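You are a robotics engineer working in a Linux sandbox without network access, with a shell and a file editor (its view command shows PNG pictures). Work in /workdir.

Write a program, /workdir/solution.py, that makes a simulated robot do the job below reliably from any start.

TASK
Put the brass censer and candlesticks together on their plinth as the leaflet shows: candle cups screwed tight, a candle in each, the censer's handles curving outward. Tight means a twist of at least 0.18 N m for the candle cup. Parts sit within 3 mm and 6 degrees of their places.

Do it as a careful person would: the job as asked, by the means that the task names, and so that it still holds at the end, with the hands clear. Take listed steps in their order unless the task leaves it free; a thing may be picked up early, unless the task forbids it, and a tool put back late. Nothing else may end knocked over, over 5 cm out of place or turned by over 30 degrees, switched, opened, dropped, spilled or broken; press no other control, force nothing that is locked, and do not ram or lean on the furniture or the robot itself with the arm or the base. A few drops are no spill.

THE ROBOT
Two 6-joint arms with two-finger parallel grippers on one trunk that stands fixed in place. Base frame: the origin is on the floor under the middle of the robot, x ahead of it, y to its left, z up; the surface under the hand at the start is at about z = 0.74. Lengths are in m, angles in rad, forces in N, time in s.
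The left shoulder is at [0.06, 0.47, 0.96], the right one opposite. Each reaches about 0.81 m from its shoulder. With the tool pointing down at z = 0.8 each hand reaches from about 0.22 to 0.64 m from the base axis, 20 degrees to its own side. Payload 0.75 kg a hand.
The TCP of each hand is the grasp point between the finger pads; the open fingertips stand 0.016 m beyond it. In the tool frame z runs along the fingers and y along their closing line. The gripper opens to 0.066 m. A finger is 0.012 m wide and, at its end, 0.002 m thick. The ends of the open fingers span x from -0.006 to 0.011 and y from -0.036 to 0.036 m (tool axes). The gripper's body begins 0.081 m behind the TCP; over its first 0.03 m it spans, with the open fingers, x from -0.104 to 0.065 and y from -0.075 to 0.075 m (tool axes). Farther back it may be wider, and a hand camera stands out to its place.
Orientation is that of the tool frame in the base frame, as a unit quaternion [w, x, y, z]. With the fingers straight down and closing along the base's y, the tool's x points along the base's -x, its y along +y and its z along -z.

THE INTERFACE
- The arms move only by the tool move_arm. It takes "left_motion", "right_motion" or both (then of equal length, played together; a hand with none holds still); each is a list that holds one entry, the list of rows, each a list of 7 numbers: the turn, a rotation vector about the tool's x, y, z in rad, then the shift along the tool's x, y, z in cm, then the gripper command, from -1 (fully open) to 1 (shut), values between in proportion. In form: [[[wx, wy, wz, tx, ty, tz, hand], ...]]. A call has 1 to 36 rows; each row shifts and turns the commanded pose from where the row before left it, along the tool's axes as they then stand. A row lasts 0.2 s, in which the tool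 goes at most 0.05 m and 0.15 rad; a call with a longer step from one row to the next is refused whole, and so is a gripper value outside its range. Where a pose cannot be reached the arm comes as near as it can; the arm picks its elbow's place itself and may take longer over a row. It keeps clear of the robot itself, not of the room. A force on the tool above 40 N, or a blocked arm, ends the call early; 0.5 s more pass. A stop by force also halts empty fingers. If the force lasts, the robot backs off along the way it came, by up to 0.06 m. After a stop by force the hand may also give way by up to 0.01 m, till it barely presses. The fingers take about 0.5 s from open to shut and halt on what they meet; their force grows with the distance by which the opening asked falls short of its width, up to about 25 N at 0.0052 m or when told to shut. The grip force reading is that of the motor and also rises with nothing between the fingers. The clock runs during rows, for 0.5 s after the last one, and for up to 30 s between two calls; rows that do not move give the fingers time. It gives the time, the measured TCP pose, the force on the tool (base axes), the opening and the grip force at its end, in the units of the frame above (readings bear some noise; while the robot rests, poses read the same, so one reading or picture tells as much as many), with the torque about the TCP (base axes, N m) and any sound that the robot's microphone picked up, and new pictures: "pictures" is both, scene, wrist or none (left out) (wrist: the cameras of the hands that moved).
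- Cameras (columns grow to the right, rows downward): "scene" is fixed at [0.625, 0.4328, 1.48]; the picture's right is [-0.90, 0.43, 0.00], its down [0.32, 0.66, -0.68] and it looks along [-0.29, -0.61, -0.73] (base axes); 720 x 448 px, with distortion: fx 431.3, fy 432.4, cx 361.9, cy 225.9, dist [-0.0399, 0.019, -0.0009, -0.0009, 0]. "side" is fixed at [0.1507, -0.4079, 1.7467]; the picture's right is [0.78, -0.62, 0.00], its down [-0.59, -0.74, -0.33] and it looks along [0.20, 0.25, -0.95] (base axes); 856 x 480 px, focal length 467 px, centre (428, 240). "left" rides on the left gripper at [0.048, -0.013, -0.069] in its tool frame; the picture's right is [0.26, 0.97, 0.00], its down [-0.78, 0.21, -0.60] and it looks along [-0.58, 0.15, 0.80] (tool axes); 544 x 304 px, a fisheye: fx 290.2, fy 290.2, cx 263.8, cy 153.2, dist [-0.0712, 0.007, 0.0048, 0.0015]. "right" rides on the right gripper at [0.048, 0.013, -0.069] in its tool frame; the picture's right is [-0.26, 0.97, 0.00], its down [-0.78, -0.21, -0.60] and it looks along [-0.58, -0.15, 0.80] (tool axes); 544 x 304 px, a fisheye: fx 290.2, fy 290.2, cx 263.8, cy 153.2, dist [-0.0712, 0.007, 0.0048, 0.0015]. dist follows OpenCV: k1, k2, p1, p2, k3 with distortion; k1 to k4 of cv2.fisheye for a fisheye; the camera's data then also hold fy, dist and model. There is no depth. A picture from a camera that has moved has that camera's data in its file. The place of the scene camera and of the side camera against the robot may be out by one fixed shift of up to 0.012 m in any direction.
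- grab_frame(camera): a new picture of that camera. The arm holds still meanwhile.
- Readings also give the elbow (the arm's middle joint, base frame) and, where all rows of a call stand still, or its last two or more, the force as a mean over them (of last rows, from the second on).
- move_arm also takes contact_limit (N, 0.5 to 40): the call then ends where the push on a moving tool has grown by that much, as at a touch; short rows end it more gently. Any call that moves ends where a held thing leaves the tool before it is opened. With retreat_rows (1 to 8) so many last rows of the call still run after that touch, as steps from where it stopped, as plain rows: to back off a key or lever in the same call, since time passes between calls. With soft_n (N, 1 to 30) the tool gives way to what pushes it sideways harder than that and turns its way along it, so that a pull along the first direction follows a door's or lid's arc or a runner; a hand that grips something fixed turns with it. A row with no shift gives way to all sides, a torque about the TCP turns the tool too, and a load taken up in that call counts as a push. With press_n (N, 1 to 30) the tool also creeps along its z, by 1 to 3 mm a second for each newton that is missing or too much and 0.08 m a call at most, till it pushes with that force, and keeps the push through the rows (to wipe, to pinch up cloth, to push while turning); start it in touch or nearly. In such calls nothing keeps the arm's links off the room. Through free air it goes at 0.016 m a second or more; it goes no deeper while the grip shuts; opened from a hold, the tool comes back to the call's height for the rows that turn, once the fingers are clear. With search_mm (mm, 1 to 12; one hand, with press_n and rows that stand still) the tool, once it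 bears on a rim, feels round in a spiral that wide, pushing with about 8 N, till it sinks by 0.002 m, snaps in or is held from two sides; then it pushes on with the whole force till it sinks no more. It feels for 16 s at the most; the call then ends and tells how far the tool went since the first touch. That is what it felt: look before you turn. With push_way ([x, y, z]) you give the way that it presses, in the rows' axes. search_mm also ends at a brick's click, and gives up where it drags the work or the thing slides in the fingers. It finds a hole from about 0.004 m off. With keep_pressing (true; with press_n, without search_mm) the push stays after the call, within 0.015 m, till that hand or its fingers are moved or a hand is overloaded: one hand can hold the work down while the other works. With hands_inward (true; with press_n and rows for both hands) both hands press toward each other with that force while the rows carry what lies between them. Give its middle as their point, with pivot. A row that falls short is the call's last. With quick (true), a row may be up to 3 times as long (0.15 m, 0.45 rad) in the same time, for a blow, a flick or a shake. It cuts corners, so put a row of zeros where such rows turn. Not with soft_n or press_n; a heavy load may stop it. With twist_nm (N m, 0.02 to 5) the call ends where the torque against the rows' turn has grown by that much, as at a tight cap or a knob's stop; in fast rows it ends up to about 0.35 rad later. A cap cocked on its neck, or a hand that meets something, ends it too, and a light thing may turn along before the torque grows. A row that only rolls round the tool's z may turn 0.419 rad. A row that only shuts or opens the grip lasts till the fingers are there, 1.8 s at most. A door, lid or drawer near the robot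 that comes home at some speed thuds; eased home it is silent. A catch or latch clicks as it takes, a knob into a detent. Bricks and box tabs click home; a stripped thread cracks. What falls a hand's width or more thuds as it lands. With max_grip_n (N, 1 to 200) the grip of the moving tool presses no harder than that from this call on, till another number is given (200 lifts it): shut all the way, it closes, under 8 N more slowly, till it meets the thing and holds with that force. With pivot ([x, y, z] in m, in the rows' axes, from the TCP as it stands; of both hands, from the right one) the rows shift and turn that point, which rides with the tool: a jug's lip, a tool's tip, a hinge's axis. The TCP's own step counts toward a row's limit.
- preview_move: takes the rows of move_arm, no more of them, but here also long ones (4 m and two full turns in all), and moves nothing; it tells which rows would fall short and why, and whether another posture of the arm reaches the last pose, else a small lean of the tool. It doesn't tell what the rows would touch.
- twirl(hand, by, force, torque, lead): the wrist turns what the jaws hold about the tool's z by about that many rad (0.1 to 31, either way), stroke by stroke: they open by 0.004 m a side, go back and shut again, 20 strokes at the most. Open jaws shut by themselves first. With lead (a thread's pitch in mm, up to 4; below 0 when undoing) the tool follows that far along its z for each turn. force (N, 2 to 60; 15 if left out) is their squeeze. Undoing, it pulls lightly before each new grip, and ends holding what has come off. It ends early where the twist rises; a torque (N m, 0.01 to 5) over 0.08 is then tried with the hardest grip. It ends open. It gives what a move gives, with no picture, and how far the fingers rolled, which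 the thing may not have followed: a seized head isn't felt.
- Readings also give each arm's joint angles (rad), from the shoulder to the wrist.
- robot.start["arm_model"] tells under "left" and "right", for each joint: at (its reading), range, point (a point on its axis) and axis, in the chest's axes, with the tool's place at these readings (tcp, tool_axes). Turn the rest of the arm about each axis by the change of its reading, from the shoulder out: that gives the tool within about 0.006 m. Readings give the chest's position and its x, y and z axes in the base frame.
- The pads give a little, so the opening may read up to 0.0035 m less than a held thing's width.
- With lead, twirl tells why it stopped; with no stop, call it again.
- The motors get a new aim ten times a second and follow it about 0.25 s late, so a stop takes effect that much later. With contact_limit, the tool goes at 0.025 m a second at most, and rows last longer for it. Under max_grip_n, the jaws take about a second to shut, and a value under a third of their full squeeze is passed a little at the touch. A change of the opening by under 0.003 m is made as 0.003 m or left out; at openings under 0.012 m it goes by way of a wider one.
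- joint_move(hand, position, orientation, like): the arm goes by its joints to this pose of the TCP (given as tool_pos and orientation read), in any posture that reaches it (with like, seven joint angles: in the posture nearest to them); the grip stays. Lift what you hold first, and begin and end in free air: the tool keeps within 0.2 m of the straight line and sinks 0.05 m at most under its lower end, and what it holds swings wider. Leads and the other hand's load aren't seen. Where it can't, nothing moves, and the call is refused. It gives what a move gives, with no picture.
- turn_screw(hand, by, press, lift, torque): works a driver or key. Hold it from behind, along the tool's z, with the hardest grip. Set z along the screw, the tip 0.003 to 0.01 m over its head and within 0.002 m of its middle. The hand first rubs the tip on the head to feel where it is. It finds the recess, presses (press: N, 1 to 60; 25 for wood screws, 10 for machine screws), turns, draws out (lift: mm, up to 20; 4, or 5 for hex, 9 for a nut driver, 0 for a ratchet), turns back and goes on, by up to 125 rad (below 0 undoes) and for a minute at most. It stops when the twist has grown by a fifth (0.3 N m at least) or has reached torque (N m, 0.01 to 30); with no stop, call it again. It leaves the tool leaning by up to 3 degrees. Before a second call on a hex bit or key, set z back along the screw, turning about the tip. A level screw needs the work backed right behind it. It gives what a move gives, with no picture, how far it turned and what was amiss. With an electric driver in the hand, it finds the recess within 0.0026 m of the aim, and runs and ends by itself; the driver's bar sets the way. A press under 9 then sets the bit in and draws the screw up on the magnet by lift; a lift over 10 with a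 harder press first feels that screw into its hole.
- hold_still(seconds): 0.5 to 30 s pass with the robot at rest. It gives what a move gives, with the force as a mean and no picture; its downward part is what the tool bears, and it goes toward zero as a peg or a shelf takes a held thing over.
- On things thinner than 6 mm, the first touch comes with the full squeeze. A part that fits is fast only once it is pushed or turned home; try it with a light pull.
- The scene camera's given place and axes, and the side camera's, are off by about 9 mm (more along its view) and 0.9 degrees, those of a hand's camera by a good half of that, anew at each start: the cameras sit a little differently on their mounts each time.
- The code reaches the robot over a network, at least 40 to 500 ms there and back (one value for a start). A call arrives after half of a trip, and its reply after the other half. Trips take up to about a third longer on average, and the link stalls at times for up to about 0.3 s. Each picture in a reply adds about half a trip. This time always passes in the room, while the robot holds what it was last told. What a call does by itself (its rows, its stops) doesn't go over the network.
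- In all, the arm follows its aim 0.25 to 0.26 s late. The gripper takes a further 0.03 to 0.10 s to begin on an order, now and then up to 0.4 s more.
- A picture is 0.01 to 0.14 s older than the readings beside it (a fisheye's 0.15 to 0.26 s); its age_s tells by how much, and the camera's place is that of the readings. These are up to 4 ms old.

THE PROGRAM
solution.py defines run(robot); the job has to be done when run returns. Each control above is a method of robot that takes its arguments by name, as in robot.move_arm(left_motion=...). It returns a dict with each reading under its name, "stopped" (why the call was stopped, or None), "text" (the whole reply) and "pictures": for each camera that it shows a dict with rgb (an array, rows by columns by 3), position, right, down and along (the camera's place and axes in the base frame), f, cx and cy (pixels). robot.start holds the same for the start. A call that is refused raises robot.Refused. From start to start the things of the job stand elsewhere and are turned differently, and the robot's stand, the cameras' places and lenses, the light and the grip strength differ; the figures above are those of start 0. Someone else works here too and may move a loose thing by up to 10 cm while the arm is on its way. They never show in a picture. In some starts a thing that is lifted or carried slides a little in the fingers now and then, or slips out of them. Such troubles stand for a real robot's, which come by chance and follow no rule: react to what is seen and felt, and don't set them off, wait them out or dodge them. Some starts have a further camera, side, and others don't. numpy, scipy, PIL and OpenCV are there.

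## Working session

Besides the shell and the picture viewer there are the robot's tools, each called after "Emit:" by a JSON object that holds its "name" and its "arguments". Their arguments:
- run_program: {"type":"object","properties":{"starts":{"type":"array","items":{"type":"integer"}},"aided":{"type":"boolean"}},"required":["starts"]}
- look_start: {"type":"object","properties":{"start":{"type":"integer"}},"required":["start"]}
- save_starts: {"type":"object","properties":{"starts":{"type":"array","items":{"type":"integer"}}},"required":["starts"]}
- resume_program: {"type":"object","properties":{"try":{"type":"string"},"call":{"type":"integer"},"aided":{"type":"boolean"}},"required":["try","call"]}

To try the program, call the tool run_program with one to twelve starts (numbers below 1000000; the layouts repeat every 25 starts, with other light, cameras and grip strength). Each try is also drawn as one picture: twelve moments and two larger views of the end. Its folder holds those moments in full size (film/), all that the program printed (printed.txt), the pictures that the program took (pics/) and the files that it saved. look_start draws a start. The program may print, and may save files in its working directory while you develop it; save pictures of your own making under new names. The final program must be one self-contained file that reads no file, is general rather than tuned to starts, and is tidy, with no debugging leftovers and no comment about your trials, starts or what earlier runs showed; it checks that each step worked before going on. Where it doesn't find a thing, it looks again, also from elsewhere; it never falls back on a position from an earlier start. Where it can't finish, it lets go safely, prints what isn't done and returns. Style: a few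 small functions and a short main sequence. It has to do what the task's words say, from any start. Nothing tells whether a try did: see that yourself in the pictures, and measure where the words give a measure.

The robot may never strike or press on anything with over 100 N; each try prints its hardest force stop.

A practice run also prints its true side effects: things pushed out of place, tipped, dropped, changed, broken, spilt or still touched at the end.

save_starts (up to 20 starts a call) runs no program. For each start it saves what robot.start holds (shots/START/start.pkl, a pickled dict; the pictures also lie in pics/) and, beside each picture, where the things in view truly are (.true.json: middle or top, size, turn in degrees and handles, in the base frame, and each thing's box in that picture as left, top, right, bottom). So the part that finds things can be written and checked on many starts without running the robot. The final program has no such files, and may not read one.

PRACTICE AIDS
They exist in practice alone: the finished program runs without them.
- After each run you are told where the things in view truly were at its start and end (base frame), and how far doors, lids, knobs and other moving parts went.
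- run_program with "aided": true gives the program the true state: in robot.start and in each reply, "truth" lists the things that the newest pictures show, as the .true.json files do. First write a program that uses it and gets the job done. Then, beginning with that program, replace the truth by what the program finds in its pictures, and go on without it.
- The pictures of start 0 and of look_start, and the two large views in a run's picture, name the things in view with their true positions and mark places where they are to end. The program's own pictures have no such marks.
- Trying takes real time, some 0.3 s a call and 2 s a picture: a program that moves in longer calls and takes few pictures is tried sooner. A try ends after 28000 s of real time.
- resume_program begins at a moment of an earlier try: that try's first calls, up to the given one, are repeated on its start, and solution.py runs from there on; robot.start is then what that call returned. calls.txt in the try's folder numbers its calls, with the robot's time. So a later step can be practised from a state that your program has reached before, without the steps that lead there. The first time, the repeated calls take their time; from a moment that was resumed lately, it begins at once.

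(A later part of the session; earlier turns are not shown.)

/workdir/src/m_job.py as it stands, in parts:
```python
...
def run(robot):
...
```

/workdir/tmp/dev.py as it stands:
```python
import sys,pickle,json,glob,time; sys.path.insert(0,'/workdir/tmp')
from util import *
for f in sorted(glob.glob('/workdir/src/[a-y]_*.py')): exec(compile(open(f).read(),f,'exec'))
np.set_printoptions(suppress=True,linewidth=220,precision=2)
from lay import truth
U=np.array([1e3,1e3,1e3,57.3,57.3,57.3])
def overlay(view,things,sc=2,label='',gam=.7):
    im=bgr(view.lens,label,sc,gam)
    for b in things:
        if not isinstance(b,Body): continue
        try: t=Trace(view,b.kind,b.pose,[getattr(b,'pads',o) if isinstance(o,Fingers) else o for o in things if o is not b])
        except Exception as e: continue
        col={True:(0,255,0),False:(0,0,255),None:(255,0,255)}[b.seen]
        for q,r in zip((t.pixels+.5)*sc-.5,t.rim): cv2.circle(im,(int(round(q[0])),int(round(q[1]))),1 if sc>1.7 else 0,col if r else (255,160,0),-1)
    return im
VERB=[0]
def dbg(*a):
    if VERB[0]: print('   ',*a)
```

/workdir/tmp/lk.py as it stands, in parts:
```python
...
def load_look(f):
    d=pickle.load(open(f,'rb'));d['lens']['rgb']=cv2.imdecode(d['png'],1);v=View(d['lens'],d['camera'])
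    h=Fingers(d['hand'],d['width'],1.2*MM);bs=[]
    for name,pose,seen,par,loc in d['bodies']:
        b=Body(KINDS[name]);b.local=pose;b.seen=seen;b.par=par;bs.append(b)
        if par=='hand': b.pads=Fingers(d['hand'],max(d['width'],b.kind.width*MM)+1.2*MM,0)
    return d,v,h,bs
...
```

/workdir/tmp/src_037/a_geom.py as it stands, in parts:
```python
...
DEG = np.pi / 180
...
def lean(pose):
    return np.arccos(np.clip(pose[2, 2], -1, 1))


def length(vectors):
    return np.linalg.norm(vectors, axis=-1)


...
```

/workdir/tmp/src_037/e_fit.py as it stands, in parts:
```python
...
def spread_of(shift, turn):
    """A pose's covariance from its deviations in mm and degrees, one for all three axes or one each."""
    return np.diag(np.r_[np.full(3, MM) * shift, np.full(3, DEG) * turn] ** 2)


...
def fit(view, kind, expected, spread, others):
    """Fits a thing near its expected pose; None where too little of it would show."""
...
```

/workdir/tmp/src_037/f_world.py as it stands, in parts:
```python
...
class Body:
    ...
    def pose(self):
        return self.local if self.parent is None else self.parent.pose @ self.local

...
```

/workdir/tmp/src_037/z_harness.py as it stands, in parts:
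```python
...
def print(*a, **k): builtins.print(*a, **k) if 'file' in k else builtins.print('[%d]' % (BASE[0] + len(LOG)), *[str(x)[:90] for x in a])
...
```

View /workdir/runs/039_start216/film.png

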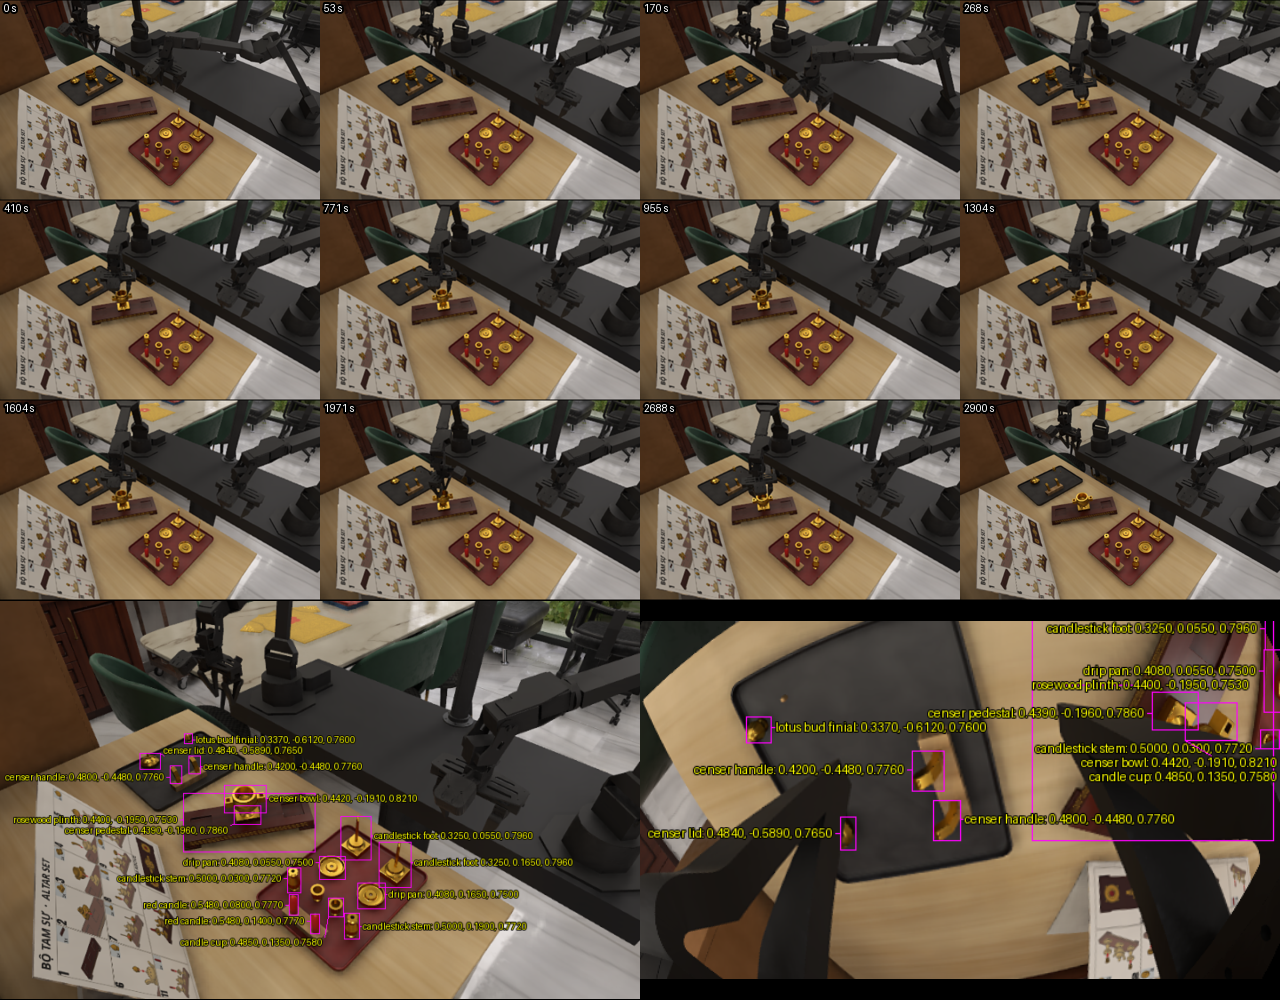

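```bash
cd /workdir; sed -n 73,122p runs/039_start216/dbg.txt; cat tmp/ov.py; cat src/z_harness.py; cat src/e_fit.py
```

```text
[106] plan pedestal cost 0.0 0 0 plinth
[106] travel height 0.971 took 0.971 clear 114
[109] travel height 0.971 took 0.971 clear 127
[113] look r [-2.3  0.5  0.7  0.  -0.3  0.2] hand+73/98 hand+80/98
[115] look r [-0.  -0.3 -0.3  0.1 -0.1  0. ] pede+72/86 hand+82/99 hand+80/99
[117] look r [-0.3 -0.2 -0.3  0.1 -0.1 -0.1] pede+70/77 hand+79/97
[119] look r [-0.   0.2 -0.1 -0.  -0.1 -0. ] pede+69/71 hand+79/96
[119]   line [-0.32 -0.86]
[120]   line [-0.46 -0.23]
[120] pick off [0.36 0.48 0.95]
[122] closed 15.7 32.9
[123] look r [-0.1 -0.  -0.3  0.  -0.  -0. ] pede+71/72
[125] look r [ 0.5 -0.1 -0.5  0.   0.  -0.1] pede+73/82
[125] in hand True [-0.38 -0.49  0.06  0.24  0.23 -0.03] 15.7
[125] travel height 0.873 took 0.873 clear 32
[130] look r [ 0.3 -1.1 -0.7 -0.   0.3 -0.2] pede+66/73
[132] look r [-0.5  0.1 -0.1  0.  -0.1  0. ] pede+74/63
[134] look r [ 0.  -0.2 -0.1 -0.  -0.1  0. ] plin+82/95 pede+74/68
[136] look r [-0.1  0.  -0.   0.  -0.  -0. ] plin+83/99 pede+69/66
[136]   line [ 0.02 -2.94]
[137]   line [-0.66 -0.3 ]
[138]   line [1.27 1.27]
[139]   line [0.62 0.3 ]
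[140]   down 0 0 [ 0.33 -0.33  4.81  0.3  -0.29 -0.13]
[141]   down 1 0 [ 0.38 -0.31  4.74  0.3  -0.28 -0.13]
[142]   down 2 0 [ 0.08 -0.37  4.64  0.24 -0.18 -0.13]
[144] look r [ 0.1 -0.5 -0.2  0.   0.   0. ] plin+83/95 pede+67/22
[144] lowered pedestal 0 [ 1.09  0.41  4.54  2.11 -1.45  0.02]
[146] stays pedestal [-0.92 -1.76 -0.18 -2.39  1.23 -0.07] 31 68 68
[146] look r [-0.1  0.2  0.   0.1 -0.  -0. ] plin+82/96 pede+67/24
[148] stays pedestal [-0.95 -1.78 -0.2  -2.5   1.34 -0.08] 46 69 69
[148] look r [-0.2 -0.1 -0.1  0.  -0.  -0. ] plin+83/99 pede+68/23
[148]   line [ 0.11 -3.88]
[149]   line [0.34 2.51]
[150]   line [0.17 2.23]
[151]   line [ 0.26 -0.65]
[152]   down 0 0 [ 1.77  1.43  9.67  0.28 -0.37 -0.03]
[153]   down 0 0 [ 0.3   0.17  5.35 -0.18  0.04 -0.13]
[154]   down 0 0 [-0.14 -0.13  3.07 -0.14  0.2  -0.13]
[155]   down 1 0 [-0.07 -0.07  3.07 -0.13  0.21 -0.13]
[156]   down 2 0 [-0.07 -0.07  2.97 -0.13  0.21 -0.13]
[158] look r [ 0.8 -0.7 -0.1  0.2  0.2  0.1] plin+84/98 pede+68/21
[158] lowered pedestal 1 [ 0.66 -0.74  3.32  0.1   0.22  0.18]
[160] look r [-0.1 -0.   0.2 -0.1 -0.   0. ] plin+82/95 pede+59/45
[162] look r [-0.7 -0.3 -0.   0.1 -0.2 -0. ] pede+64/41
[162] left pedestal True [ 0.51 -1.42  2.03] 2.6
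[162] state saved bowl
[162] plan bowl cost 0.0 0 0 pedestal
[162] travel height 0.859 took 0.859 clear 37
[166] look r [-0.1 -0.4 -1.2 -0.2 -0.  -0. ] hand+76/99
from lk import *
ims=[]
for a in sys.argv[1:]:
  r,ns=a.split(':');run=sorted(glob.glob(f'/workdir/runs/{r}*'))[0];fs=sorted(glob.glob(run+'/look_*.pkl'))
  for n in ns.split(','):
    f=[f for f in fs if int(f[-8:-4])<=int(n)][-1];d,v,h,bs=load_look(f);ims.append(overlay(v,[h]+bs,.9,f[-8:-4]))
mont(ims,3)
import pickle, time, os, io, traceback
np.set_printoptions(suppress=True, linewidth=220, precision=2)
U = np.array([1e3, 1e3, 1e3, 57.3, 57.3, 57.3])
LOG, LOOKS, BASE = [], [0], [0]
def dbg(*a):
    with open('dbg.txt', 'a') as f: print('[%d]' % (BASE[0] + len(LOG)), *a, file=f)
def short(b): return b.kind.name.split()[-1][:4]
import builtins
def print(*a, **k): builtins.print(*a, **k) if 'file' in k else builtins.print('[%d]' % (BASE[0] + len(LOG)), *[str(x)[:90] for x in a])
class Spy:
    def __init__(s, robot): s.robot, s.start, s.Refused = robot, robot.start, robot.Refused
    def __getattr__(s, name):
        def call(**kw):
            r = getattr(s.robot, name)(**kw)
            LOG.append((name, kw, {k: v for k, v in r.items() if k != 'pictures'}))
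            if r.get('stopped'): dbg('STOP', name, r['stopped'])
            if r.get('heard'): dbg('SOUND', r['heard'])
            return r
        return call
_study = World.study
def study(self, arm, view):
    before = arm.camera; n = BASE[0] + len(LOG)
    _study(self, arm, view)
    held = arm.load
    dbg('look', arm.side[0], (gap(arm.camera, before) * U).round(1), ' '.join('%s%s%d/%d' % (short(b), '+' if b.seen else '!', b.found.met * 100, b.found.border * 100) for b in self.bodies if b.seen is False or b.seen and (b.parent is not None or length(b.place - arm.place) < .09)))
    ids = {b: i for i, b in enumerate(self.bodies)}
    pickle.dump(dict(n=n, side=arm.side, png=cv2.imencode('.png', view.lens['rgb'])[1], lens={k: v for k, v in view.lens.items() if k != 'rgb'}, camera=arm.camera, before=before, hand=arm.pose, width=arm.width,
        joints=arm.joints, slack=arm.slack, aim=arm.aim, errors=arm.errors, read=arm.read,
        bodies=[(b.kind.name, b.pose, b.seen, 'hand' if b.parent is arm else ids.get(b.parent), b.local) for b in self.bodies]), open('look_%04d.pkl' % n, 'wb'))
World.study = study
def _names(): return {id(v): k for k, v in globals().items() if isinstance(v, (Kind, type))}
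def save_state(tag, state):
    names = _names(); names[id(state.left.robot)] = 'robot'
    class P(pickle.Pickler):
        def persistent_id(s, o): return names.get(id(o))
    for a in state.arms: a.reply = {k: v for k, v in a.reply.items() if k != 'pictures'}
    P(open('state_%04d.pkl' % (BASE[0] + len(LOG)), 'wb')).dump(state); dbg('state saved', tag)
def load_state(data, robot):
    class Q(pickle.Unpickler):
        def persistent_load(s, k): return robot if k == 'robot' else globals()[k]
    return Q(io.BytesIO(data)).load()
def run(robot):
    t = time.time()
    try: main(Spy(robot))
    except Exception: dbg(traceback.format_exc()); builtins.print(traceback.format_exc()[-400:])
    pickle.dump(({k: v for k, v in robot.start.items()}, LOG), open('log.pkl', 'wb')); print('real %.0f s, cpu %.0f s, calls %d' % (time.time() - t, time.process_time(), len(LOG)))
RESUME = None
def resumed(robot):
    if RESUME is None: return Job(robot)
    BASE[0] = RESUME[1]
    return load_state(open('/workdir/runs/%s/state_%04d.pkl' % RESUME, 'rb').read(), robot)
# ---------------------------------------------------------------- fitting a shape to a picture

def spread_of(shift, turn):
    """A pose's covariance from its deviations in mm and degrees, one for all three axes or one each."""
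    return np.diag(np.r_[np.full(3, MM) * shift, np.full(3, DEG) * turn] ** 2)


def lever(points):
    """How points, given from a centre, move with a nudge about that centre."""
    turning = np.swapaxes(np.cross(np.eye(3), points[..., None, :]), -1, -2)
    return np.concatenate([np.broadcast_to(np.eye(3), turning.shape), turning], -1)


def hidden(eye, points, things):
    """Which points the things hide from the eye."""
    result = np.zeros(len(points), bool)
    for thing in things:
        if not result.all():
            result[~result] = thing.hides(eye, points[~result])
    return result


class Trace:
    """The edges that a thing should show in a view, and how their pixels move when it is nudged."""

    def __init__(self, view, kind, pose, others, most=240):
        self.view, self.kind, shape = view, kind, kind.shape
        eye = apply(inverse(pose), view.eye)
        point, tangent, outward, contour, crease = shape.outline(eye)
        keep = np.flatnonzero((contour | crease) & view.shows(apply(pose, point)))
        stride = 1 + len(keep) // (2 * most)
        keep = keep[::stride]
        keep = keep[~shape.hides(eye, point[keep])]
        keep = keep[~hidden(view.eye, apply(pose, point[keep]), others)]
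        beyond = point[keep] + 1.5 * MM * unit(outward[keep])
        beyond += 0.1 * unit(beyond - eye)
        alike = [other for other in others if other.kind and other.kind.matter == kind.matter]
        self.rim = contour[keep] & ~shape.hides(eye, beyond) & ~hidden(view.eye, apply(pose, beyond), alike)
        self.weight = np.where(contour[keep], 1, 0.5)
        points = apply(pose, point[keep])
        self.pixels = view.project(points)
        slopes = np.stack([view.project(points + 1e-5 * axis) - self.pixels for axis in np.eye(3)], -1) / 1e-5
        along, out = (np.einsum('nij,nj->ni', slopes, v[keep] @ pose[:3, :3].T) for v in (tangent, outward))
        self.normals = unit(along)[:, ::-1] * [1, -1]
        self.normals *= np.where((self.normals * out).sum(1) < 0, -1, 1)[:, None]
        self.motion = slopes @ lever(points - pose[:3, 3])
        self.across = np.einsum('ni,nij->nj', self.normals, self.motion)
        self.extent = (length(along) * shape.pitch * stride)[self.rim].sum()

    def border(self, pixels, normals, margin):
        """How much the thing's material lies inside the pixels and not outside."""
        inside, outside = (self.view.sample(self.view.matter[self.kind.matter], pixels + side * margin * normals)
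                           for side in (-1, 1))
        return inside * (1 - outside)

    def rate(self, nudges, margin):
        """How well the rim lies on the picture after each nudge."""
        some = np.flatnonzero(self.rim)[::1 + self.rim.sum() // 70]
        pixels = self.pixels[some] + np.einsum('nij,kj->kni', self.motion[some], nudges)
        contrast = self.view.contrast(pixels, self.normals[some])
        return (self.border(pixels, self.normals[some], margin) + 0.5 * contrast / (contrast + 10)).mean(1)

    def doubt(self, spread):
        """How far the edges may be off, in pixels."""
        return np.sqrt(((self.across @ spread) * self.across).sum(1).mean())

    def seek(self, spread, count=700):
        """The best of many nudges within the spread, drawn ever closer round the best so far."""
        values, vectors = np.linalg.eigh(spread)
        root, best, scale = vectors * np.sqrt(np.maximum(values, 0)), np.zeros(6), 1.3
        draws, doubt = np.random.default_rng(0), self.doubt(spread)
        while scale * doubt > 1:
            tries = np.vstack([best, best + scale * draws.normal(size=(count, 6))])
            margin = np.clip(0.5 * scale * doubt, 2, max(2, self.extent / 40))
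            best = tries[np.argmax(self.rate(tries @ root.T, margin) - 0.004 * (tries ** 2).sum(1))]
            scale /= 2.2
        return root @ best

    def settle(self, spread, offset, blurs):
        """Draws the edges onto the picture's; offset is how far the pose is already from the expected one.

        Gives the further nudge, what the picture tells about it (matrix and vector) and the share of the
        edges that were met. A seventh unknown takes up a rim that shows a little too wide or too narrow.
        """
        found, strength = self.view.steps(self.pixels, self.normals, max(3, round(2.5 * blurs[0])))
        pixels = self.pixels[:, None] + found[..., None] * self.normals[:, None]
        border = self.border(pixels, self.normals[:, None], 2)
        strength = strength * np.where(self.rim[:, None], 0.25 + 0.75 * border, 0.6)
        design, nudge = np.c_[self.across, self.rim], np.zeros(7)
        for blur in blurs:
            pull = strength * np.exp(-0.5 * ((found - (design @ nudge)[:, None]) / blur) ** 2)
            met = pull.sum(1) / (pull.sum(1) + 0.1)
            weighted = design.T * met * self.weight / max(1, len(met) / 80) / (0.5 * blur) ** 2
            matrix = weighted @ design + np.diag([0] * 6 + [1 / 0.4 ** 2])
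            vector = weighted @ ((pull * found).sum(1) / (pull.sum(1) + 1e-9))
            link = matrix[:6, 6] / matrix[6, 6]
            info, told = matrix[:6, :6] - np.outer(link, matrix[6, :6]), vector[:6] - link * vector[6]
            told = told + info @ offset
            nudge[:6] = spread @ np.linalg.solve(np.eye(6) + info @ spread, told) - offset
            nudge[6] = (vector[6] - matrix[6, :6] @ nudge[:6]) / matrix[6, 6]
        return nudge[:6], info, told, np.average(met, weights=self.weight * (1 + self.rim))


@dataclass
class Fit:
    pose: np.ndarray
    info: np.ndarray
    told: np.ndarray
    met: float          # the share of the edges that were met
    border: float       # the share of the rim at which the material ends
    extent: float       # the rim's length in pixels
    score: float

    @property
    def good(self):
        return bool(self.met > 0.55 and self.border > 0.2)

    @property
    def blank(self):
        return bool(self.met + 3 * self.border < 0.5)

    def evidence(self, spread):
        """The picture's log-likelihood if the expected pose has this spread."""
        mixed = np.eye(6) + self.info @ spread
        return (self.told @ spread @ np.linalg.solve(mixed, self.told) - np.linalg.slogdet(mixed)[1]) / 2


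def refine(view, kind, expected, spread, others, pose):
    """Settles a thing's edges from a pose on; None where too little of it shows."""
    for blurs in ((2.5, 2.5, 2, 2, 1.5, 1.5), (1.5, 1.2, 1.2, 1, 1, 1)):
        trace = Trace(view, kind, pose, others)
        if trace.rim.sum() < 10:
            return None
        nudge, info, told, met = trace.settle(spread, gap(pose, expected), blurs)
        pose = nudged(pose, nudge)
    border = trace.border((trace.pixels + trace.motion @ nudge)[None], trace.normals, 2.5)[0, trace.rim].mean()
    off = gap(pose, expected)
    return Fit(pose, info, told, met, border, trace.extent,
               met + 0.3 * border - 0.002 * off @ np.linalg.solve(spread, off))


def fit(view, kind, expected, spread, others):
    """Fits a thing near its expected pose; None where too little of it would show."""
    trace = Trace(view, kind, expected, others)
    if trace.rim.sum() < 10 or trace.extent < max(40, 10 * trace.doubt(spread)):
        return None
    starts = [expected] + ([nudged(expected, trace.seek(spread))] if trace.doubt(spread) > 1.5 else [])
    fits = [found for start in starts if (found := refine(view, kind, expected, spread, others, start))]
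    return max(fits, key=lambda found: found.score, default=None)
```

```bash
cd /workdir/tmp; python ov.py 039_start216:136,144,158,160,162,199; cat lk.py
```

```text
# python tmp/lk.py run n1 n2 ... [-z] [-raw]: overlays of looks
from dev import *
KINDS={k.name:k for k in list(globals().values()) if isinstance(k,Kind)}
def load_look(f):
    d=pickle.load(open(f,'rb'));d['lens']['rgb']=cv2.imdecode(d['png'],1);v=View(d['lens'],d['camera'])
    h=Fingers(d['hand'],d['width'],1.2*MM);bs=[]
    for name,pose,seen,par,loc in d['bodies']:
        b=Body(KINDS[name]);b.local=pose;b.seen=seen;b.par=par;bs.append(b)
        if par=='hand': b.pads=Fingers(d['hand'],max(d['width'],b.kind.width*MM)+1.2*MM,0)
    return d,v,h,bs
if __name__=='__main__':
    run=sorted(glob.glob(f'/workdir/runs/{sys.argv[1]}*'))[0];ims=[];z='-z' in sys.argv
    for n in sys.argv[2:]:
        if n[0]=='-': continue
        d,v,h,bs=load_look(f'{run}/look_{int(n):04d}.pkl')
        sc=2.4 if z else 1.2
        for things in ([[]] if '-raw' in sys.argv else [[],[h]+bs] if '-both' in sys.argv else [[h]+bs]):
            im=overlay(v,things,sc,n)
            if z: im=np.ascontiguousarray(im[0:430,int(165*sc):int(165*sc)+500]);cv2.putText(im,n,(3,14),0,.5,(0,255,255))
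            ims.append(im)
    mont(ims,min(len(ims),3 if z else 2))
```

View /workdir/tmp/a.png

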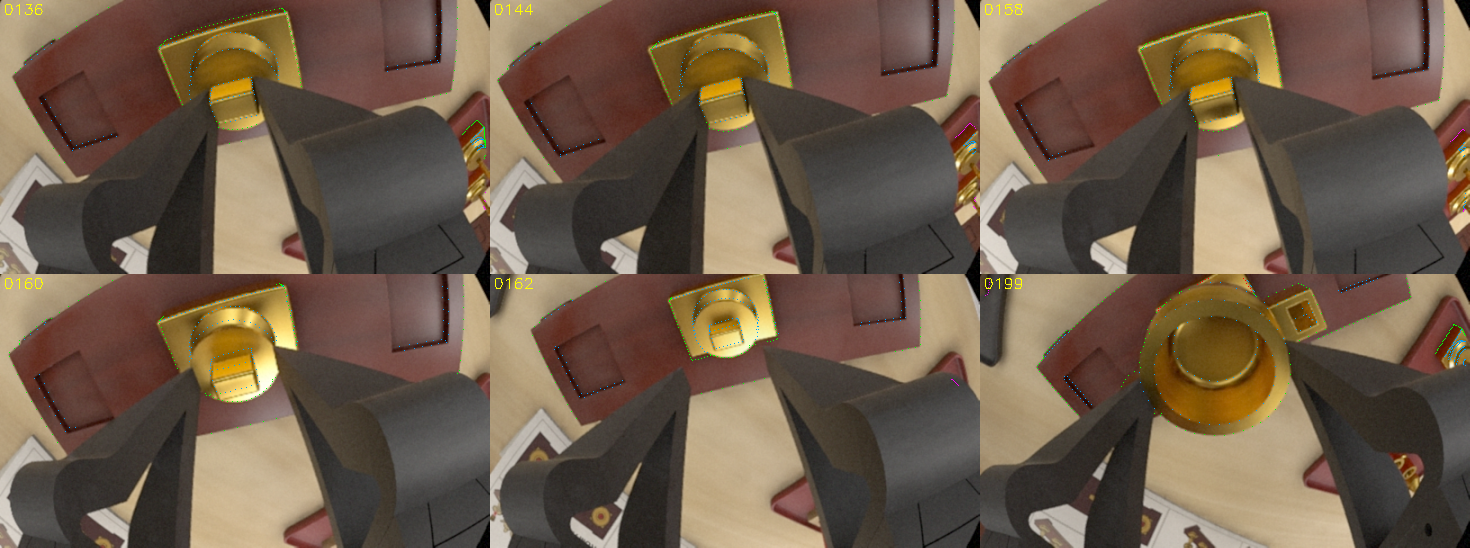

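```bash
cd /workdir/tmp; cat dev.py | head -30; nproc; cat > lean.py <<'EOF'
from lk import *
import re
from multiprocessing import Pool
def one(run):
    out=[]
    try: txt=open(run+'/dbg.txt').read()
    except: return out
    fs=sorted(glob.glob(run+'/look_*.pkl'))
    for m in re.finditer(r'\[(\d+)\] left (pedestal|bowl|lid|candlestick foot) (\w+) (\[.*?\]) ([\d.]+)',txt):
        n=int(m[1]);row=[]
        for f in [f for f in fs if int(f[-8:-4])<=n][-2:]:
            d,v,h,bs=load_look(f)
            c=[b for b in bs if b.kind.name==m[2]]
            if not c: continue
            b=min(c,key=lambda b:length(b.place-h.pose[:3,3]))
            fd=fit(v,b.kind,b.pose,spread_of(1.5,(4,4,1)),[h]+[o for o in bs if o is not b])
            row.append((f[-8:-4],fd and round(lean(fd.pose)/DEG,1),fd and round(fd.met*100)))
        out.append((m[2],run.split('/')[-1],float(m[5]),row))
    return out
if __name__=='__main__':
    runs=[r for r in sorted(glob.glob('/workdir/runs/0[23]*')) if int(r.split('/')[-1][:3])>=27]
    res=sum(Pool(4).map(one,runs),[])
    pickle.dump(res,open('lean.pkl','wb'))
    for k in ('pedestal','bowl','lid','candlestick foot'):
        r=[x for x in res if x[0]==k]
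        print(k,len(r))
        for i in (0,1):
            a=np.array([x[3][i][1] for x in r if len(x[3])>i and x[3][i][1] is not None]);print(' look',i,len(a),np.percentile(a,[50,90,97,100]))
        for x in r:
            if max([y[1] or 0 for y in x[3]]+[x[2]])>3.3: print('   ',x[1:])
EOF
time python lean.py
```

```text
import sys,pickle,json,glob,time; sys.path.insert(0,'/workdir/tmp')
from util import *
for f in sorted(glob.glob('/workdir/src/[a-y]_*.py')): exec(compile(open(f).read(),f,'exec'))
np.set_printoptions(suppress=True,linewidth=220,precision=2)
from lay import truth
U=np.array([1e3,1e3,1e3,57.3,57.3,57.3])
def overlay(view,things,sc=2,label='',gam=.7):
    im=bgr(view.lens,label,sc,gam)
    for b in things:
        if not isinstance(b,Body): continue
        try: t=Trace(view,b.kind,b.pose,[getattr(b,'pads',o) if isinstance(o,Fingers) else o for o in things if o is not b])
        except Exception as e: continue
        col={True:(0,255,0),False:(0,0,255),None:(255,0,255)}[b.seen]
        for q,r in zip((t.pixels+.5)*sc-.5,t.rim): cv2.circle(im,(int(round(q[0])),int(round(q[1]))),1 if sc>1.7 else 0,col if r else (255,160,0),-1)
    return im
VERB=[0]
def dbg(*a):
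    if VERB[0]: print('   ',*a)
2
pedestal 57
 look 0 57 [ 1.2   9.28 10.25 11.2 ]
 look 1 57 [ 0.6   7.7   9.39 10.2 ]
    ('028_start144', 6.4, [('0174', np.float64(9.2), 74), ('0176', np.float64(7.5), 77)])
    ('029_start135', 4.0, [('0141', np.float64(9.9), 73), ('0143', np.float64(8.9), 73)])
    ('029_start140', 6.7, [('0146', np.float64(9.8), 73), ('0148', np.float64(8.0), 73)])
    ('029_start143', 7.1, [('0154', np.float64(11.0), 74), ('0156', np.float64(10.2), 76)])
    ('029_start145', 6.6, [('0190', np.float64(9.4), 70), ('0192', np.float64(7.2), 72)])
    ('029_start156', 5.4, [('0147', np.float64(9.5), 71), ('0149', np.float64(8.5), 76)])
    ('038_start221', 9.1, [('0190', np.float64(11.2), 67), ('0192', np.float64(9.8), 72)])
    ('039_start216', 2.6, [('0160', np.float64(7.0), 68), ('0162', np.float64(9.2), 74)])
bowl 54
 look 0 54 [ 0.5   0.97  9.66 10.  ]
 look 1 54 [ 0.45  0.9   9.48 10.  ]
    ('039_start216', 3.6, [('1273', np.float64(9.9), 75), ('1275', np.float64(10.0), 79)])
    ('039_start216', 3.0, [('1686', np.float64(10.0), 75), ('1688', np.float64(9.6), 78)])
    ('039_start216', 9.2, [('2090', np.float64(9.5), 76), ('2092', np.float64(9.4), 78)])
lid 48
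 look 0 48 [0.9 1.5 1.7 2. ]
 look 1 48 [1.   1.86 2.36 2.5 ]
candlestick foot 84
 look 0 84 [0.4  0.97 4.91 7.2 ]
 look 1 84 [0.4  0.9  4.11 5.7 ]
    ('029_start135', 3.2, [('0729', np.float64(5.3), 73), ('0731', np.float64(4.4), 75)])
    ('029_start140', 3.7, [('0664', np.float64(7.2), 76), ('0666', np.float64(4.8), 79)])
    ('029_start143', 3.9, [('0769', np.float64(4.5), 77), ('0771', np.float64(5.7), 81)])
    ('029_start156', 3.1, [('0785', np.float64(4.3), 72), ('0787', np.float64(3.8), 68)])
    ('036_start168', 2.0, [('0332', np.float64(6.6), 68), ('0334', np.float64(3.6), 73)])
real	0m14.330s
user	0m26.200s
sys	0m0.470s
```

```bash
cd /workdir; ls runs/029_start140 | grep -v -E "look_|state_"; for r in 029_start135 029_start140 029_start143 029_start156 036_start168; do echo $r; grep -E "TROUBLE|left cand.*foot|lowered cand.*foot|left stem|PRACT" runs/$r/dbg.txt | head -14; done; cd tmp; python ov.py 029_start135:729,731 029_start140:666 029_start143:771 029_start156:787 036_start168:334
```

```text
bare.npz
calls.txt
dbg.txt
film
film.png
log.pkl
pics
printed.txt
solution.py
029_start135
[120] PRACTICE EDGE pedestal
[143] TROUBLE the pedestal does not sit in its place
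[590] near left candlestick foot cost 1.6 (7, 7, array([ 0.33, -0.06,  0.74]))
[629] lowered candlestick foot 0 [-0.33  0.91  7.6   0.53  0.26 -0.15]
[654] PRACTICE SHIFT plinth [-17.2   31.6    0.     0.     0.    -8.26]
[659] TROUBLE the plinth is not where it was
[678] lowered candlestick foot 0 [-1.3  -3.64 -1.72 -0.88  0.42  0.01]
[706] PRACTICE EDGE candlestick foot
[727] lowered candlestick foot 0 [-0.21 -0.94  2.43 -0.21  0.35  0.29]
[731] left candlestick foot True [-0.32 -3.22  5.21] 3.2
[731] TROUBLE the candlestick foot does not sit in its place
[767] lowered candlestick foot 0 [-0.93 -0.99  1.34 -0.27  0.18 -0.14]
[771] left candlestick foot True [-0.52 -0.97  1.4 ] 0.3
[771] near left candlestick foot cost 1.6 (7, 7, array([ 0.33, -0.06,  0.74]))
029_start140
[125] PRACTICE EDGE pedestal
[148] TROUBLE the pedestal does not sit in its place
[458] TROUBLE the lid has left the fingers
[576] near left candlestick foot cost 0.0 (0, 0, array([ 0.28, -0.06,  0.74]))
[615] lowered candlestick foot 0 [-1.54  3.33 -1.91  0.11  0.21 -0.32]
[640] PRACTICE EDGE candlestick foot
[662] lowered candlestick foot 0 [-0.39  0.92  0.97  0.16 -0.03 -0.3 ]
[666] left candlestick foot True [-2.69  0.01  3.93] 3.7
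[666] TROUBLE the candlestick foot does not sit in its place
[702] lowered candlestick foot 0 [-0.12  0.11  0.44  0.14  0.06 -0.04]
[706] left candlestick foot True [-0.34  0.23  0.61] 0.2
[706] near left candlestick foot cost 0.0 (0, 0, array([ 0.28, -0.06,  0.74]))
[742] lowered candlestick foot 0 [-1.59  3.84 -0.81  0.77  0.74 -0.03]
[782] lowered candlestick foot 0 [-0.66  0.42  2.19  0.12  0.2   0.01]
029_start143
[133] PRACTICE EDGE pedestal
[156] TROUBLE the pedestal does not sit in its place
[273] TROUBLE the pedestal has left the fingers
[496] TROUBLE the bowl has left the fingers
[746] PRACTICE EDGE candlestick foot
[767] lowered candlestick foot 0 [-1.46 -2.44  1.   -0.75  0.9   0.28]
[771] left candlestick foot True [-3.36 -3.57  4.73] 3.9
[771] TROUBLE the candlestick foot does not sit in its place
[810] lowered candlestick foot 0 [-1.1  -0.14  0.49  1.31  0.72 -0.47]
[814] left candlestick foot True [-0.48 -0.27  0.93] 0.2
[814] near left candlestick foot cost 2.1 (7, 7, array([ 0.25, -0.12,  0.74]))
[849] lowered candlestick foot 0 [-0.91  4.26 -2.57  0.37  0.06  0.05]
[894] lowered candlestick foot 0 [-0.29  0.1   0.98 -0.12 -0.64  0.05]
[898] left candlestick foot True [-0.87  0.11  1.  ] 0.8
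029_start156
[126] PRACTICE EDGE pedestal
[149] TROUBLE the pedestal does not sit in its place
[569] near left candlestick foot cost 0.0 (0, 0, array([ 0.27, -0.04,  0.74]))
[589] TROUBLE the candlestick foot has left the fingers
[641] PRACTICE SHIFT plinth [-21.3  -36.27   0.     0.     0.   -13.33]
[647] TROUBLE the plinth is not where it was
[664] lowered candlestick foot 0 [-1.59 -1.64  4.48 -1.08  0.87  0.11]
[702] near left candlestick foot cost 0.0 (0, 0, array([ 0.27, -0.04,  0.74]))
[736] lowered candlestick foot 0 [-0.93  1.01  6.03  0.17 -0.03 -0.03]
[759] PRACTICE EDGE candlestick foot
[783] lowered candlestick foot 0 [ 0.26 -1.23  2.76 -0.31  0.17  0.37]
[787] left candlestick foot True [-1.98  0.54  5.51] 3.1
[787] TROUBLE the candlestick foot does not sit in its place
[824] lowered candlestick foot 0 [ 0.9   0.47 11.02 -0.12 -0.25  0.09]
036_start168
[254] lowered candlestick foot 0 [-0.33 -4.67  4.47 -0.62  0.82 -0.73]
[267] lowered candlestick foot 1 [-0.39 -2.22  5.   -0.39  0.26  0.15]
[282] lowered candlestick foot 2 [-0.09 -2.28  5.16 -0.27  0.23 -0.17]
[295] lowered candlestick foot 3 [ 4.95  4.4   5.7   4.76 -4.17 -1.56]
[311] lowered candlestick foot 4 [ 3.12  6.12  5.22  3.07 -2.01 -1.59]
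[330] lowered candlestick foot 5 [ 3.37  3.8   6.64  0.29 -0.8  -3.59]
[334] left candlestick foot True [1.88 1.95 4.77] 2.0
[334] TROUBLE the candlestick foot does not sit in its place
[371] lowered candlestick foot 0 [-0.3  -0.94  1.72 -0.14  0.57  0.03]
[375] left candlestick foot True [-0.03 -0.39  1.2 ] 0.2
[375] near left candlestick foot cost 0.0 (0, 0, array([0.29, 0.  , 0.74]))
[410] lowered candlestick foot 0 [-2.16  1.48  2.18 -0.07 -0.01  0.31]
[464] lowered candlestick foot 0 [ 1.69  0.17 -0.6  -0.52  0.01 -0.29]
[468] left candlestick foot True [ 1.67  0.28 -0.55] 0.4
```

View /workdir/tmp/a.png

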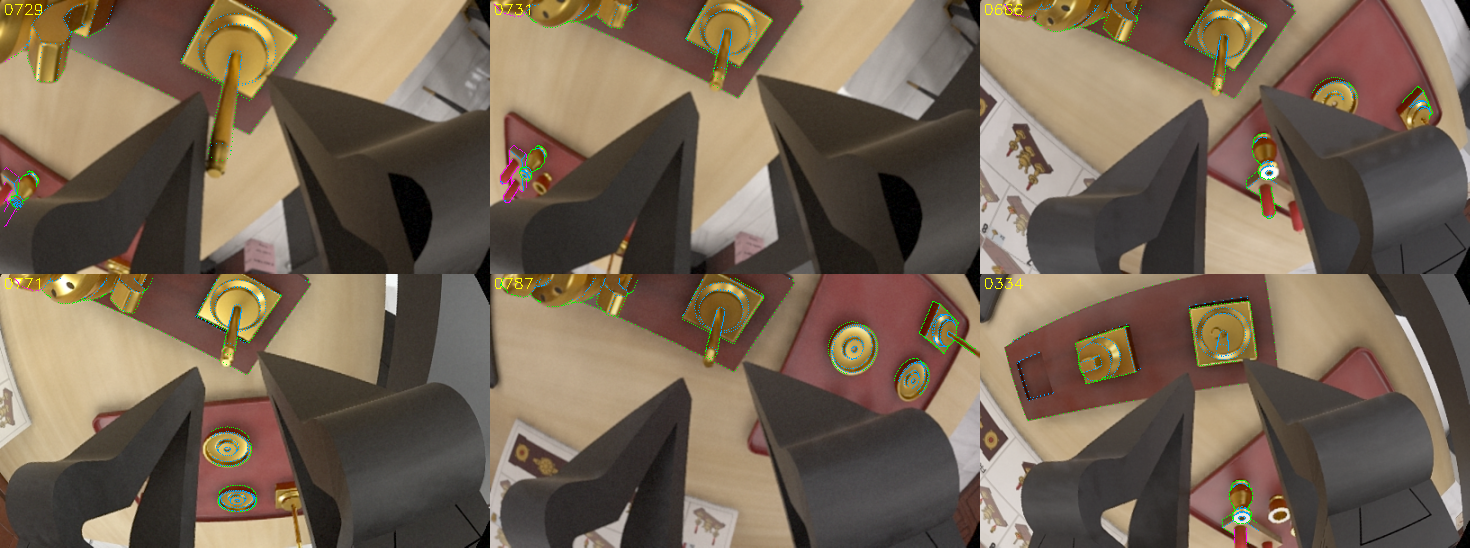

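```bash
cd /workdir; grep -n -E "TROUBLE|PRACTICE|plan |near |lowered|tip |left |SEARCH|MOVED|STOP|DROP|SOUND" runs/039_start208/dbg.txt | cut -c1-170; cat src/i_stray.py
```

```text
88:[127] plan pedestal cost 0.0 0 0 plinth
121:[172] lowered pedestal 0 [ 0.45  0.06 -1.7  -0.39  0.25 -0.11]
124:[176] left pedestal True [ 0.81 -0.03 -1.97] 0.9
126:[176] plan bowl cost 0.0 0 0 pedestal
155:[214] lowered bowl 0 [ 0.36 -0.36  2.47 -0.18 -0.02  0.15]
158:[218] left bowl True [ 0.27 -0.43  1.98] 0.3
159:[218] PRACTICE STEAL
181:[251] lowered bowl 0 [-5.14  3.77  0.94  0.25  0.51  0.12]
185:[255] plan handle cost 1.5 1 0 bowl
199:[273] PRACTICE DROP
200:[275] DROP handle [ 368.84 -481.68  802.7 ]
201:[275] TROUBLE the handle has left the fingers
214:[296] plan handle cost 6.6 44 48 bowl
219:[304] TROUBLE the handle is not where it was
266:[375] near right handle cost 6.0 (3, 18, array([ 0.32, -0.6 ,  0.75]))
283:[398] STOP move_arm stopped in row 6 (right hand): the force on the tool passed its limit at 46 N (the readings are from after the stop); the commanded pose is now th
284:[398] TROUBLE the right arm was stopped in row 6 (right hand): the force on the tool passed its limit at 46 N (the readings are from after the stop); the commanded po
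298:[417] lowered handle 0 [-2.57  0.5   2.5  -0.27  1.09  0.53]
302:[421] plan handle cost 6.5 26 30 bowl
322:[448] TROUBLE the bowl is not where it was
337:[466] lowered handle 0 [-11.35  -3.34  -3.99  -1.3    3.15   0.2 ]
352:[491] TROUBLE the bowl is no longer in its place
374:[528] plan bowl cost 0.1 1 0 pedestal
404:[567] lowered bowl 0 [-0.42  0.29  1.38  0.19 -0.93 -0.01]
407:[571] left bowl True [-0.33  0.51  1.13] 0.4
409:[571] near right handle cost 5.3 (10, 3, array([ 0.32, -0.59,  0.75]))
413:[579] MOVED handle [-1.34 -8.08  0.26 -0.05 -0.54 -0.06] 73 70 59
441:[607] lowered handle 0 [-6.73  4.51  0.36  1.81  1.9   0.75]
444:[611] plan handle cost 5.6 38 40 bowl
478:[652] lowered handle 0 [-1.01  1.9   5.08  0.48  0.01 -0.03]
482:[658] TROUBLE the handle has not stayed where it was put
498:[684] plan handle cost 0.8 1 0 bowl
526:[723] lowered handle 0 [ 0.05 -0.59  0.51 -0.93 -0.69  0.26]
529:[727] left handle True [ 0.07 -0.74  1.14] 1.1
531:[727] near right handle cost 8.4 (20, 20, array([ 0.32, -0.65,  0.75]))
554:[762] lowered handle 0 [-7.72  0.66  1.05  0.31  1.75  0.28]
557:[766] plan handle cost 13.3 43 48 handle rack
571:[788] MOVED handle [-3.05 -0.95  0.6  -0.95  3.    2.51] 64 70 56
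588:[806] lowered handle 0 [-1.   -0.64  4.2   0.09 -0.42 -0.57]
591:[810] plan handle cost 0.9 1 0 bowl
604:[827] PRACTICE DROP
605:[829] DROP handle [ 428.71 -494.68  804.68]
606:[829] TROUBLE the handle has left the fingers
619:[850] near right handle cost 1.7 (4, 3, array([ 0.32, -0.6 ,  0.75]))
646:[887] lowered handle 0 [-2.15  2.55 -0.88 -0.62  0.17 -0.11]
649:[891] plan handle cost 5.3 32 40 bowl
683:[932] lowered handle 0 [-0.64  2.71  9.09  0.23 -0.24 -0.08]
700:[948] lowered handle 1 [-0.93  1.66  8.7   0.01 -0.52  0.06]
714:[961] lowered handle 2 [-1.61  1.18  8.17  0.26 -0.74 -0.  ]
732:[977] lowered handle 3 [-4.41  1.64 -7.43 -0.35  1.51 -0.69]
735:[981] left handle True [-2.99  1.39 -6.03] 2.8
736:[981] TROUBLE the handle does not sit in its place
738:[981] plan handle cost 1.5 3 0 bowl
774:[1025] lowered handle 0 [-1.67  0.31 -5.3  -0.67 -0.33  0.69]
777:[1029] left handle True [-0.62  0.23 -4.02] 0.2
778:[1029] TROUBLE the handle does not sit in its place
780:[1029] plan handle cost 1.1 0 0 bowl
808:[1065] lowered handle 0 [ 0.16 -1.37 13.4  -0.66 -0.22 -0.32]
822:[1080] lowered handle 1 [ 1.08  0.01 13.    0.29  0.1  -0.19]
842:[1101] lowered handle 2 [-2.7  -1.84 -2.33  0.33  0.19  0.15]
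845:[1105] left handle True [-2.38 -0.08 -1.22] 1.6
847:[1105] plan lid cost 0.1 0 0 bowl
880:[1146] lowered lid 0 [-0.85 -0.81  1.63  0.26 -0.11  0.08]
883:[1150] left lid True [-1.13 -1.08  2.01] 0.7
# ---------------------------------------------------------------- finding a part in any attitude

def unexplained(view, kind, bodies):
    """How much each pixel looks like the kind's material; undecided where known things of that material are."""
    image = view.matter[kind.matter].copy()
    if kind.matter == 'wax':
        image = ramp(image, 0.5, 0.9)
    for body in bodies:
        if body.kind.matter == kind.matter:
            hull = cv2.convexHull(np.int32(view.project(body.dots)))
            cv2.fillConvexPoly(image, hull, 0.4)
            cv2.polylines(image, [hull], True, 0.4, 3)
    return image


def patches(view, kind, bodies, area):
    """Places within the area (x range, y range) at which something unknown of the kind's material shows."""
    cell = 0.003
    grid = np.stack(np.meshgrid(*(np.arange(*ends, cell) for ends in area), [TRAY + 0.01]), -1)[:, :, 0]
    shown = view.shows(grid) & (length(grid - view.eye) < 0.42) & (grid[..., 0] > 0.22)
    shown &= view.sample(unexplained(view, kind, bodies), view.project(grid)) > 0.6
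    count, labels, stats, _ = cv2.connectedComponentsWithStats(cv2.morphologyEx(
        np.uint8(shown), cv2.MORPH_OPEN, np.ones((2, 2))))
    sizes = stats[:, cv2.CC_STAT_AREA] * cell ** 2 / kind.shape.size ** 2
    places = [grid[labels == label].mean(0) for label in range(1, count) if 0.035 < sizes[label] < 2]
    return [place for place in places if not printed(view, place)]


def floor_under(points, bodies):
    """The height of the table, or of the plinth's recesses, under each point."""
    level = np.full(points.shape[:-1], TABLE)
    for plinth in (body for body in bodies if body.kind is PLINTH):
        over = (abs(apply(inverse(plinth.pose), points)[..., :2]) < PLINTH.shape.high[:2] - 6 * MM).all(-1)
        level[over] += PEDESTAL.seat[1] * MM
    return level


def attitudes(views, kind, bodies, place, count=800):
    """Differing poses near a place at which a part's shape lies within its material in all views, the best first."""
    shape, draws = kind.shape, np.random.default_rng(0)
    spokes = draws.permutation(shape.dots)[:50] - shape.middle
    images = [cv2.GaussianBlur(unexplained(view, kind, bodies), (0, 0), 2) for view in views]

    def rate(turns, middles):
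        points = middles[:, None] + spokes @ np.swapaxes(turns, 1, 2)
        within = np.mean([view.sample(image, view.project(points)) for view, image in zip(views, images)], (0, 2))
        return within - 20 * np.maximum((floor_under(points, bodies) - points[..., 2]).max(1), 0)

    turns = Rotation.random(count, draws).as_matrix()
    turns[::8] = Rotation.from_rotvec(np.outer(draws.uniform(0, 2 * np.pi, count // 8), UP)).as_matrix()
    middles = [*place[:2], floor_under(place, bodies) + 0.004] - np.outer((turns[:, 2] @ spokes.T).min(1), UP)
    rates = rate(turns, middles)
    for scale in np.geomspace(1, 0.1, 40):
        other_turns = Rotation.from_rotvec(draws.normal(size=(count, 3)) * 0.2 * scale).as_matrix() @ turns
        other_middles = middles + draws.normal(size=(count, 3)) * 0.006 * scale
        other_rates = rate(other_turns, other_middles)
        better = other_rates > rates
        turns[better], middles[better], rates[better] = other_turns[better], other_middles[better], other_rates[better]
    telling, poses = [0, 2] if kind.period > np.pi else [2], []
    for best in np.argsort(-rates):
        if all(length((pose[:3, :3] - turns[best])[:, telling].T).max() > 0.5 for pose in poses):
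            poses.append(frame(middles[best] - turns[best] @ shape.middle, turns[best]))
    return poses


def levelled(kind, pose):
    """The pose set upright if it nearly is, or else, for a round part, spun till its y axis lies level."""
    axis = pose[:3, 2]
    if lean(pose) < 6 * DEG:
        return frame(pose[:3, 3], UP * heading(pose))
    if kind.period:
        return pose
    return frame(pose[:3, 3], UP * np.arctan2(axis[1], axis[0])) @ frame(turn=(0, lean(pose), 0))


def fit_views(views, kind, bodies, pose):
    """Fits a part to several views at once; gives its merit and its pose."""
    noise = spread_of(0.7, 0.2)
    for shift, turn in ((2, 6), (1, 3), (0.3, 0.5)):
        swing = carried(-pose[:3, :3] @ kind.shape.middle)
        spread = swing @ spread_of(shift, turn) @ swing.T
        fits = [fit(view, kind, pose, spread + noise, [view.fingers, *bodies]) for view in views]
        info, told = np.linalg.inv(spread), np.zeros(6)
        for found in filter(None, fits):
            kept = np.linalg.inv(np.eye(6) + found.info @ noise)
            info, told = info + kept @ found.info, told + kept @ found.told
        pose = nudged(pose, np.linalg.solve(info, told))
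    return np.mean([found.met * (0.5 + found.border / 2) if found else 0 for found in fits]), pose


def likeliest(views, kind, bodies, place, more):
    """The merit and pose of the part that the views show near a place; more are further poses to be tried."""
    poses = attitudes(views, kind, bodies, place)[:12]
    middles = np.array([apply(pose, kind.shape.middle) for pose in poses[:3]])
    poses += [frame([x, y, z + 0.002]) for (x, y, _), z in zip(middles, floor_under(middles, bodies))]

    def belief(rate, pose):
        dots = apply(pose, kind.shape.dots)
        astray = abs((dots[:, 2] - floor_under(dots, bodies)).min() - 0.003) - 0.007
        return rate - 0.06 * (lean(pose) > 120 * DEG) - np.clip(10 * astray, 0, 0.1), pose

    return max((belief(*fit_views(views, kind, bodies, pose)) for pose in poses + more), key=lambda pair: pair[0])
```

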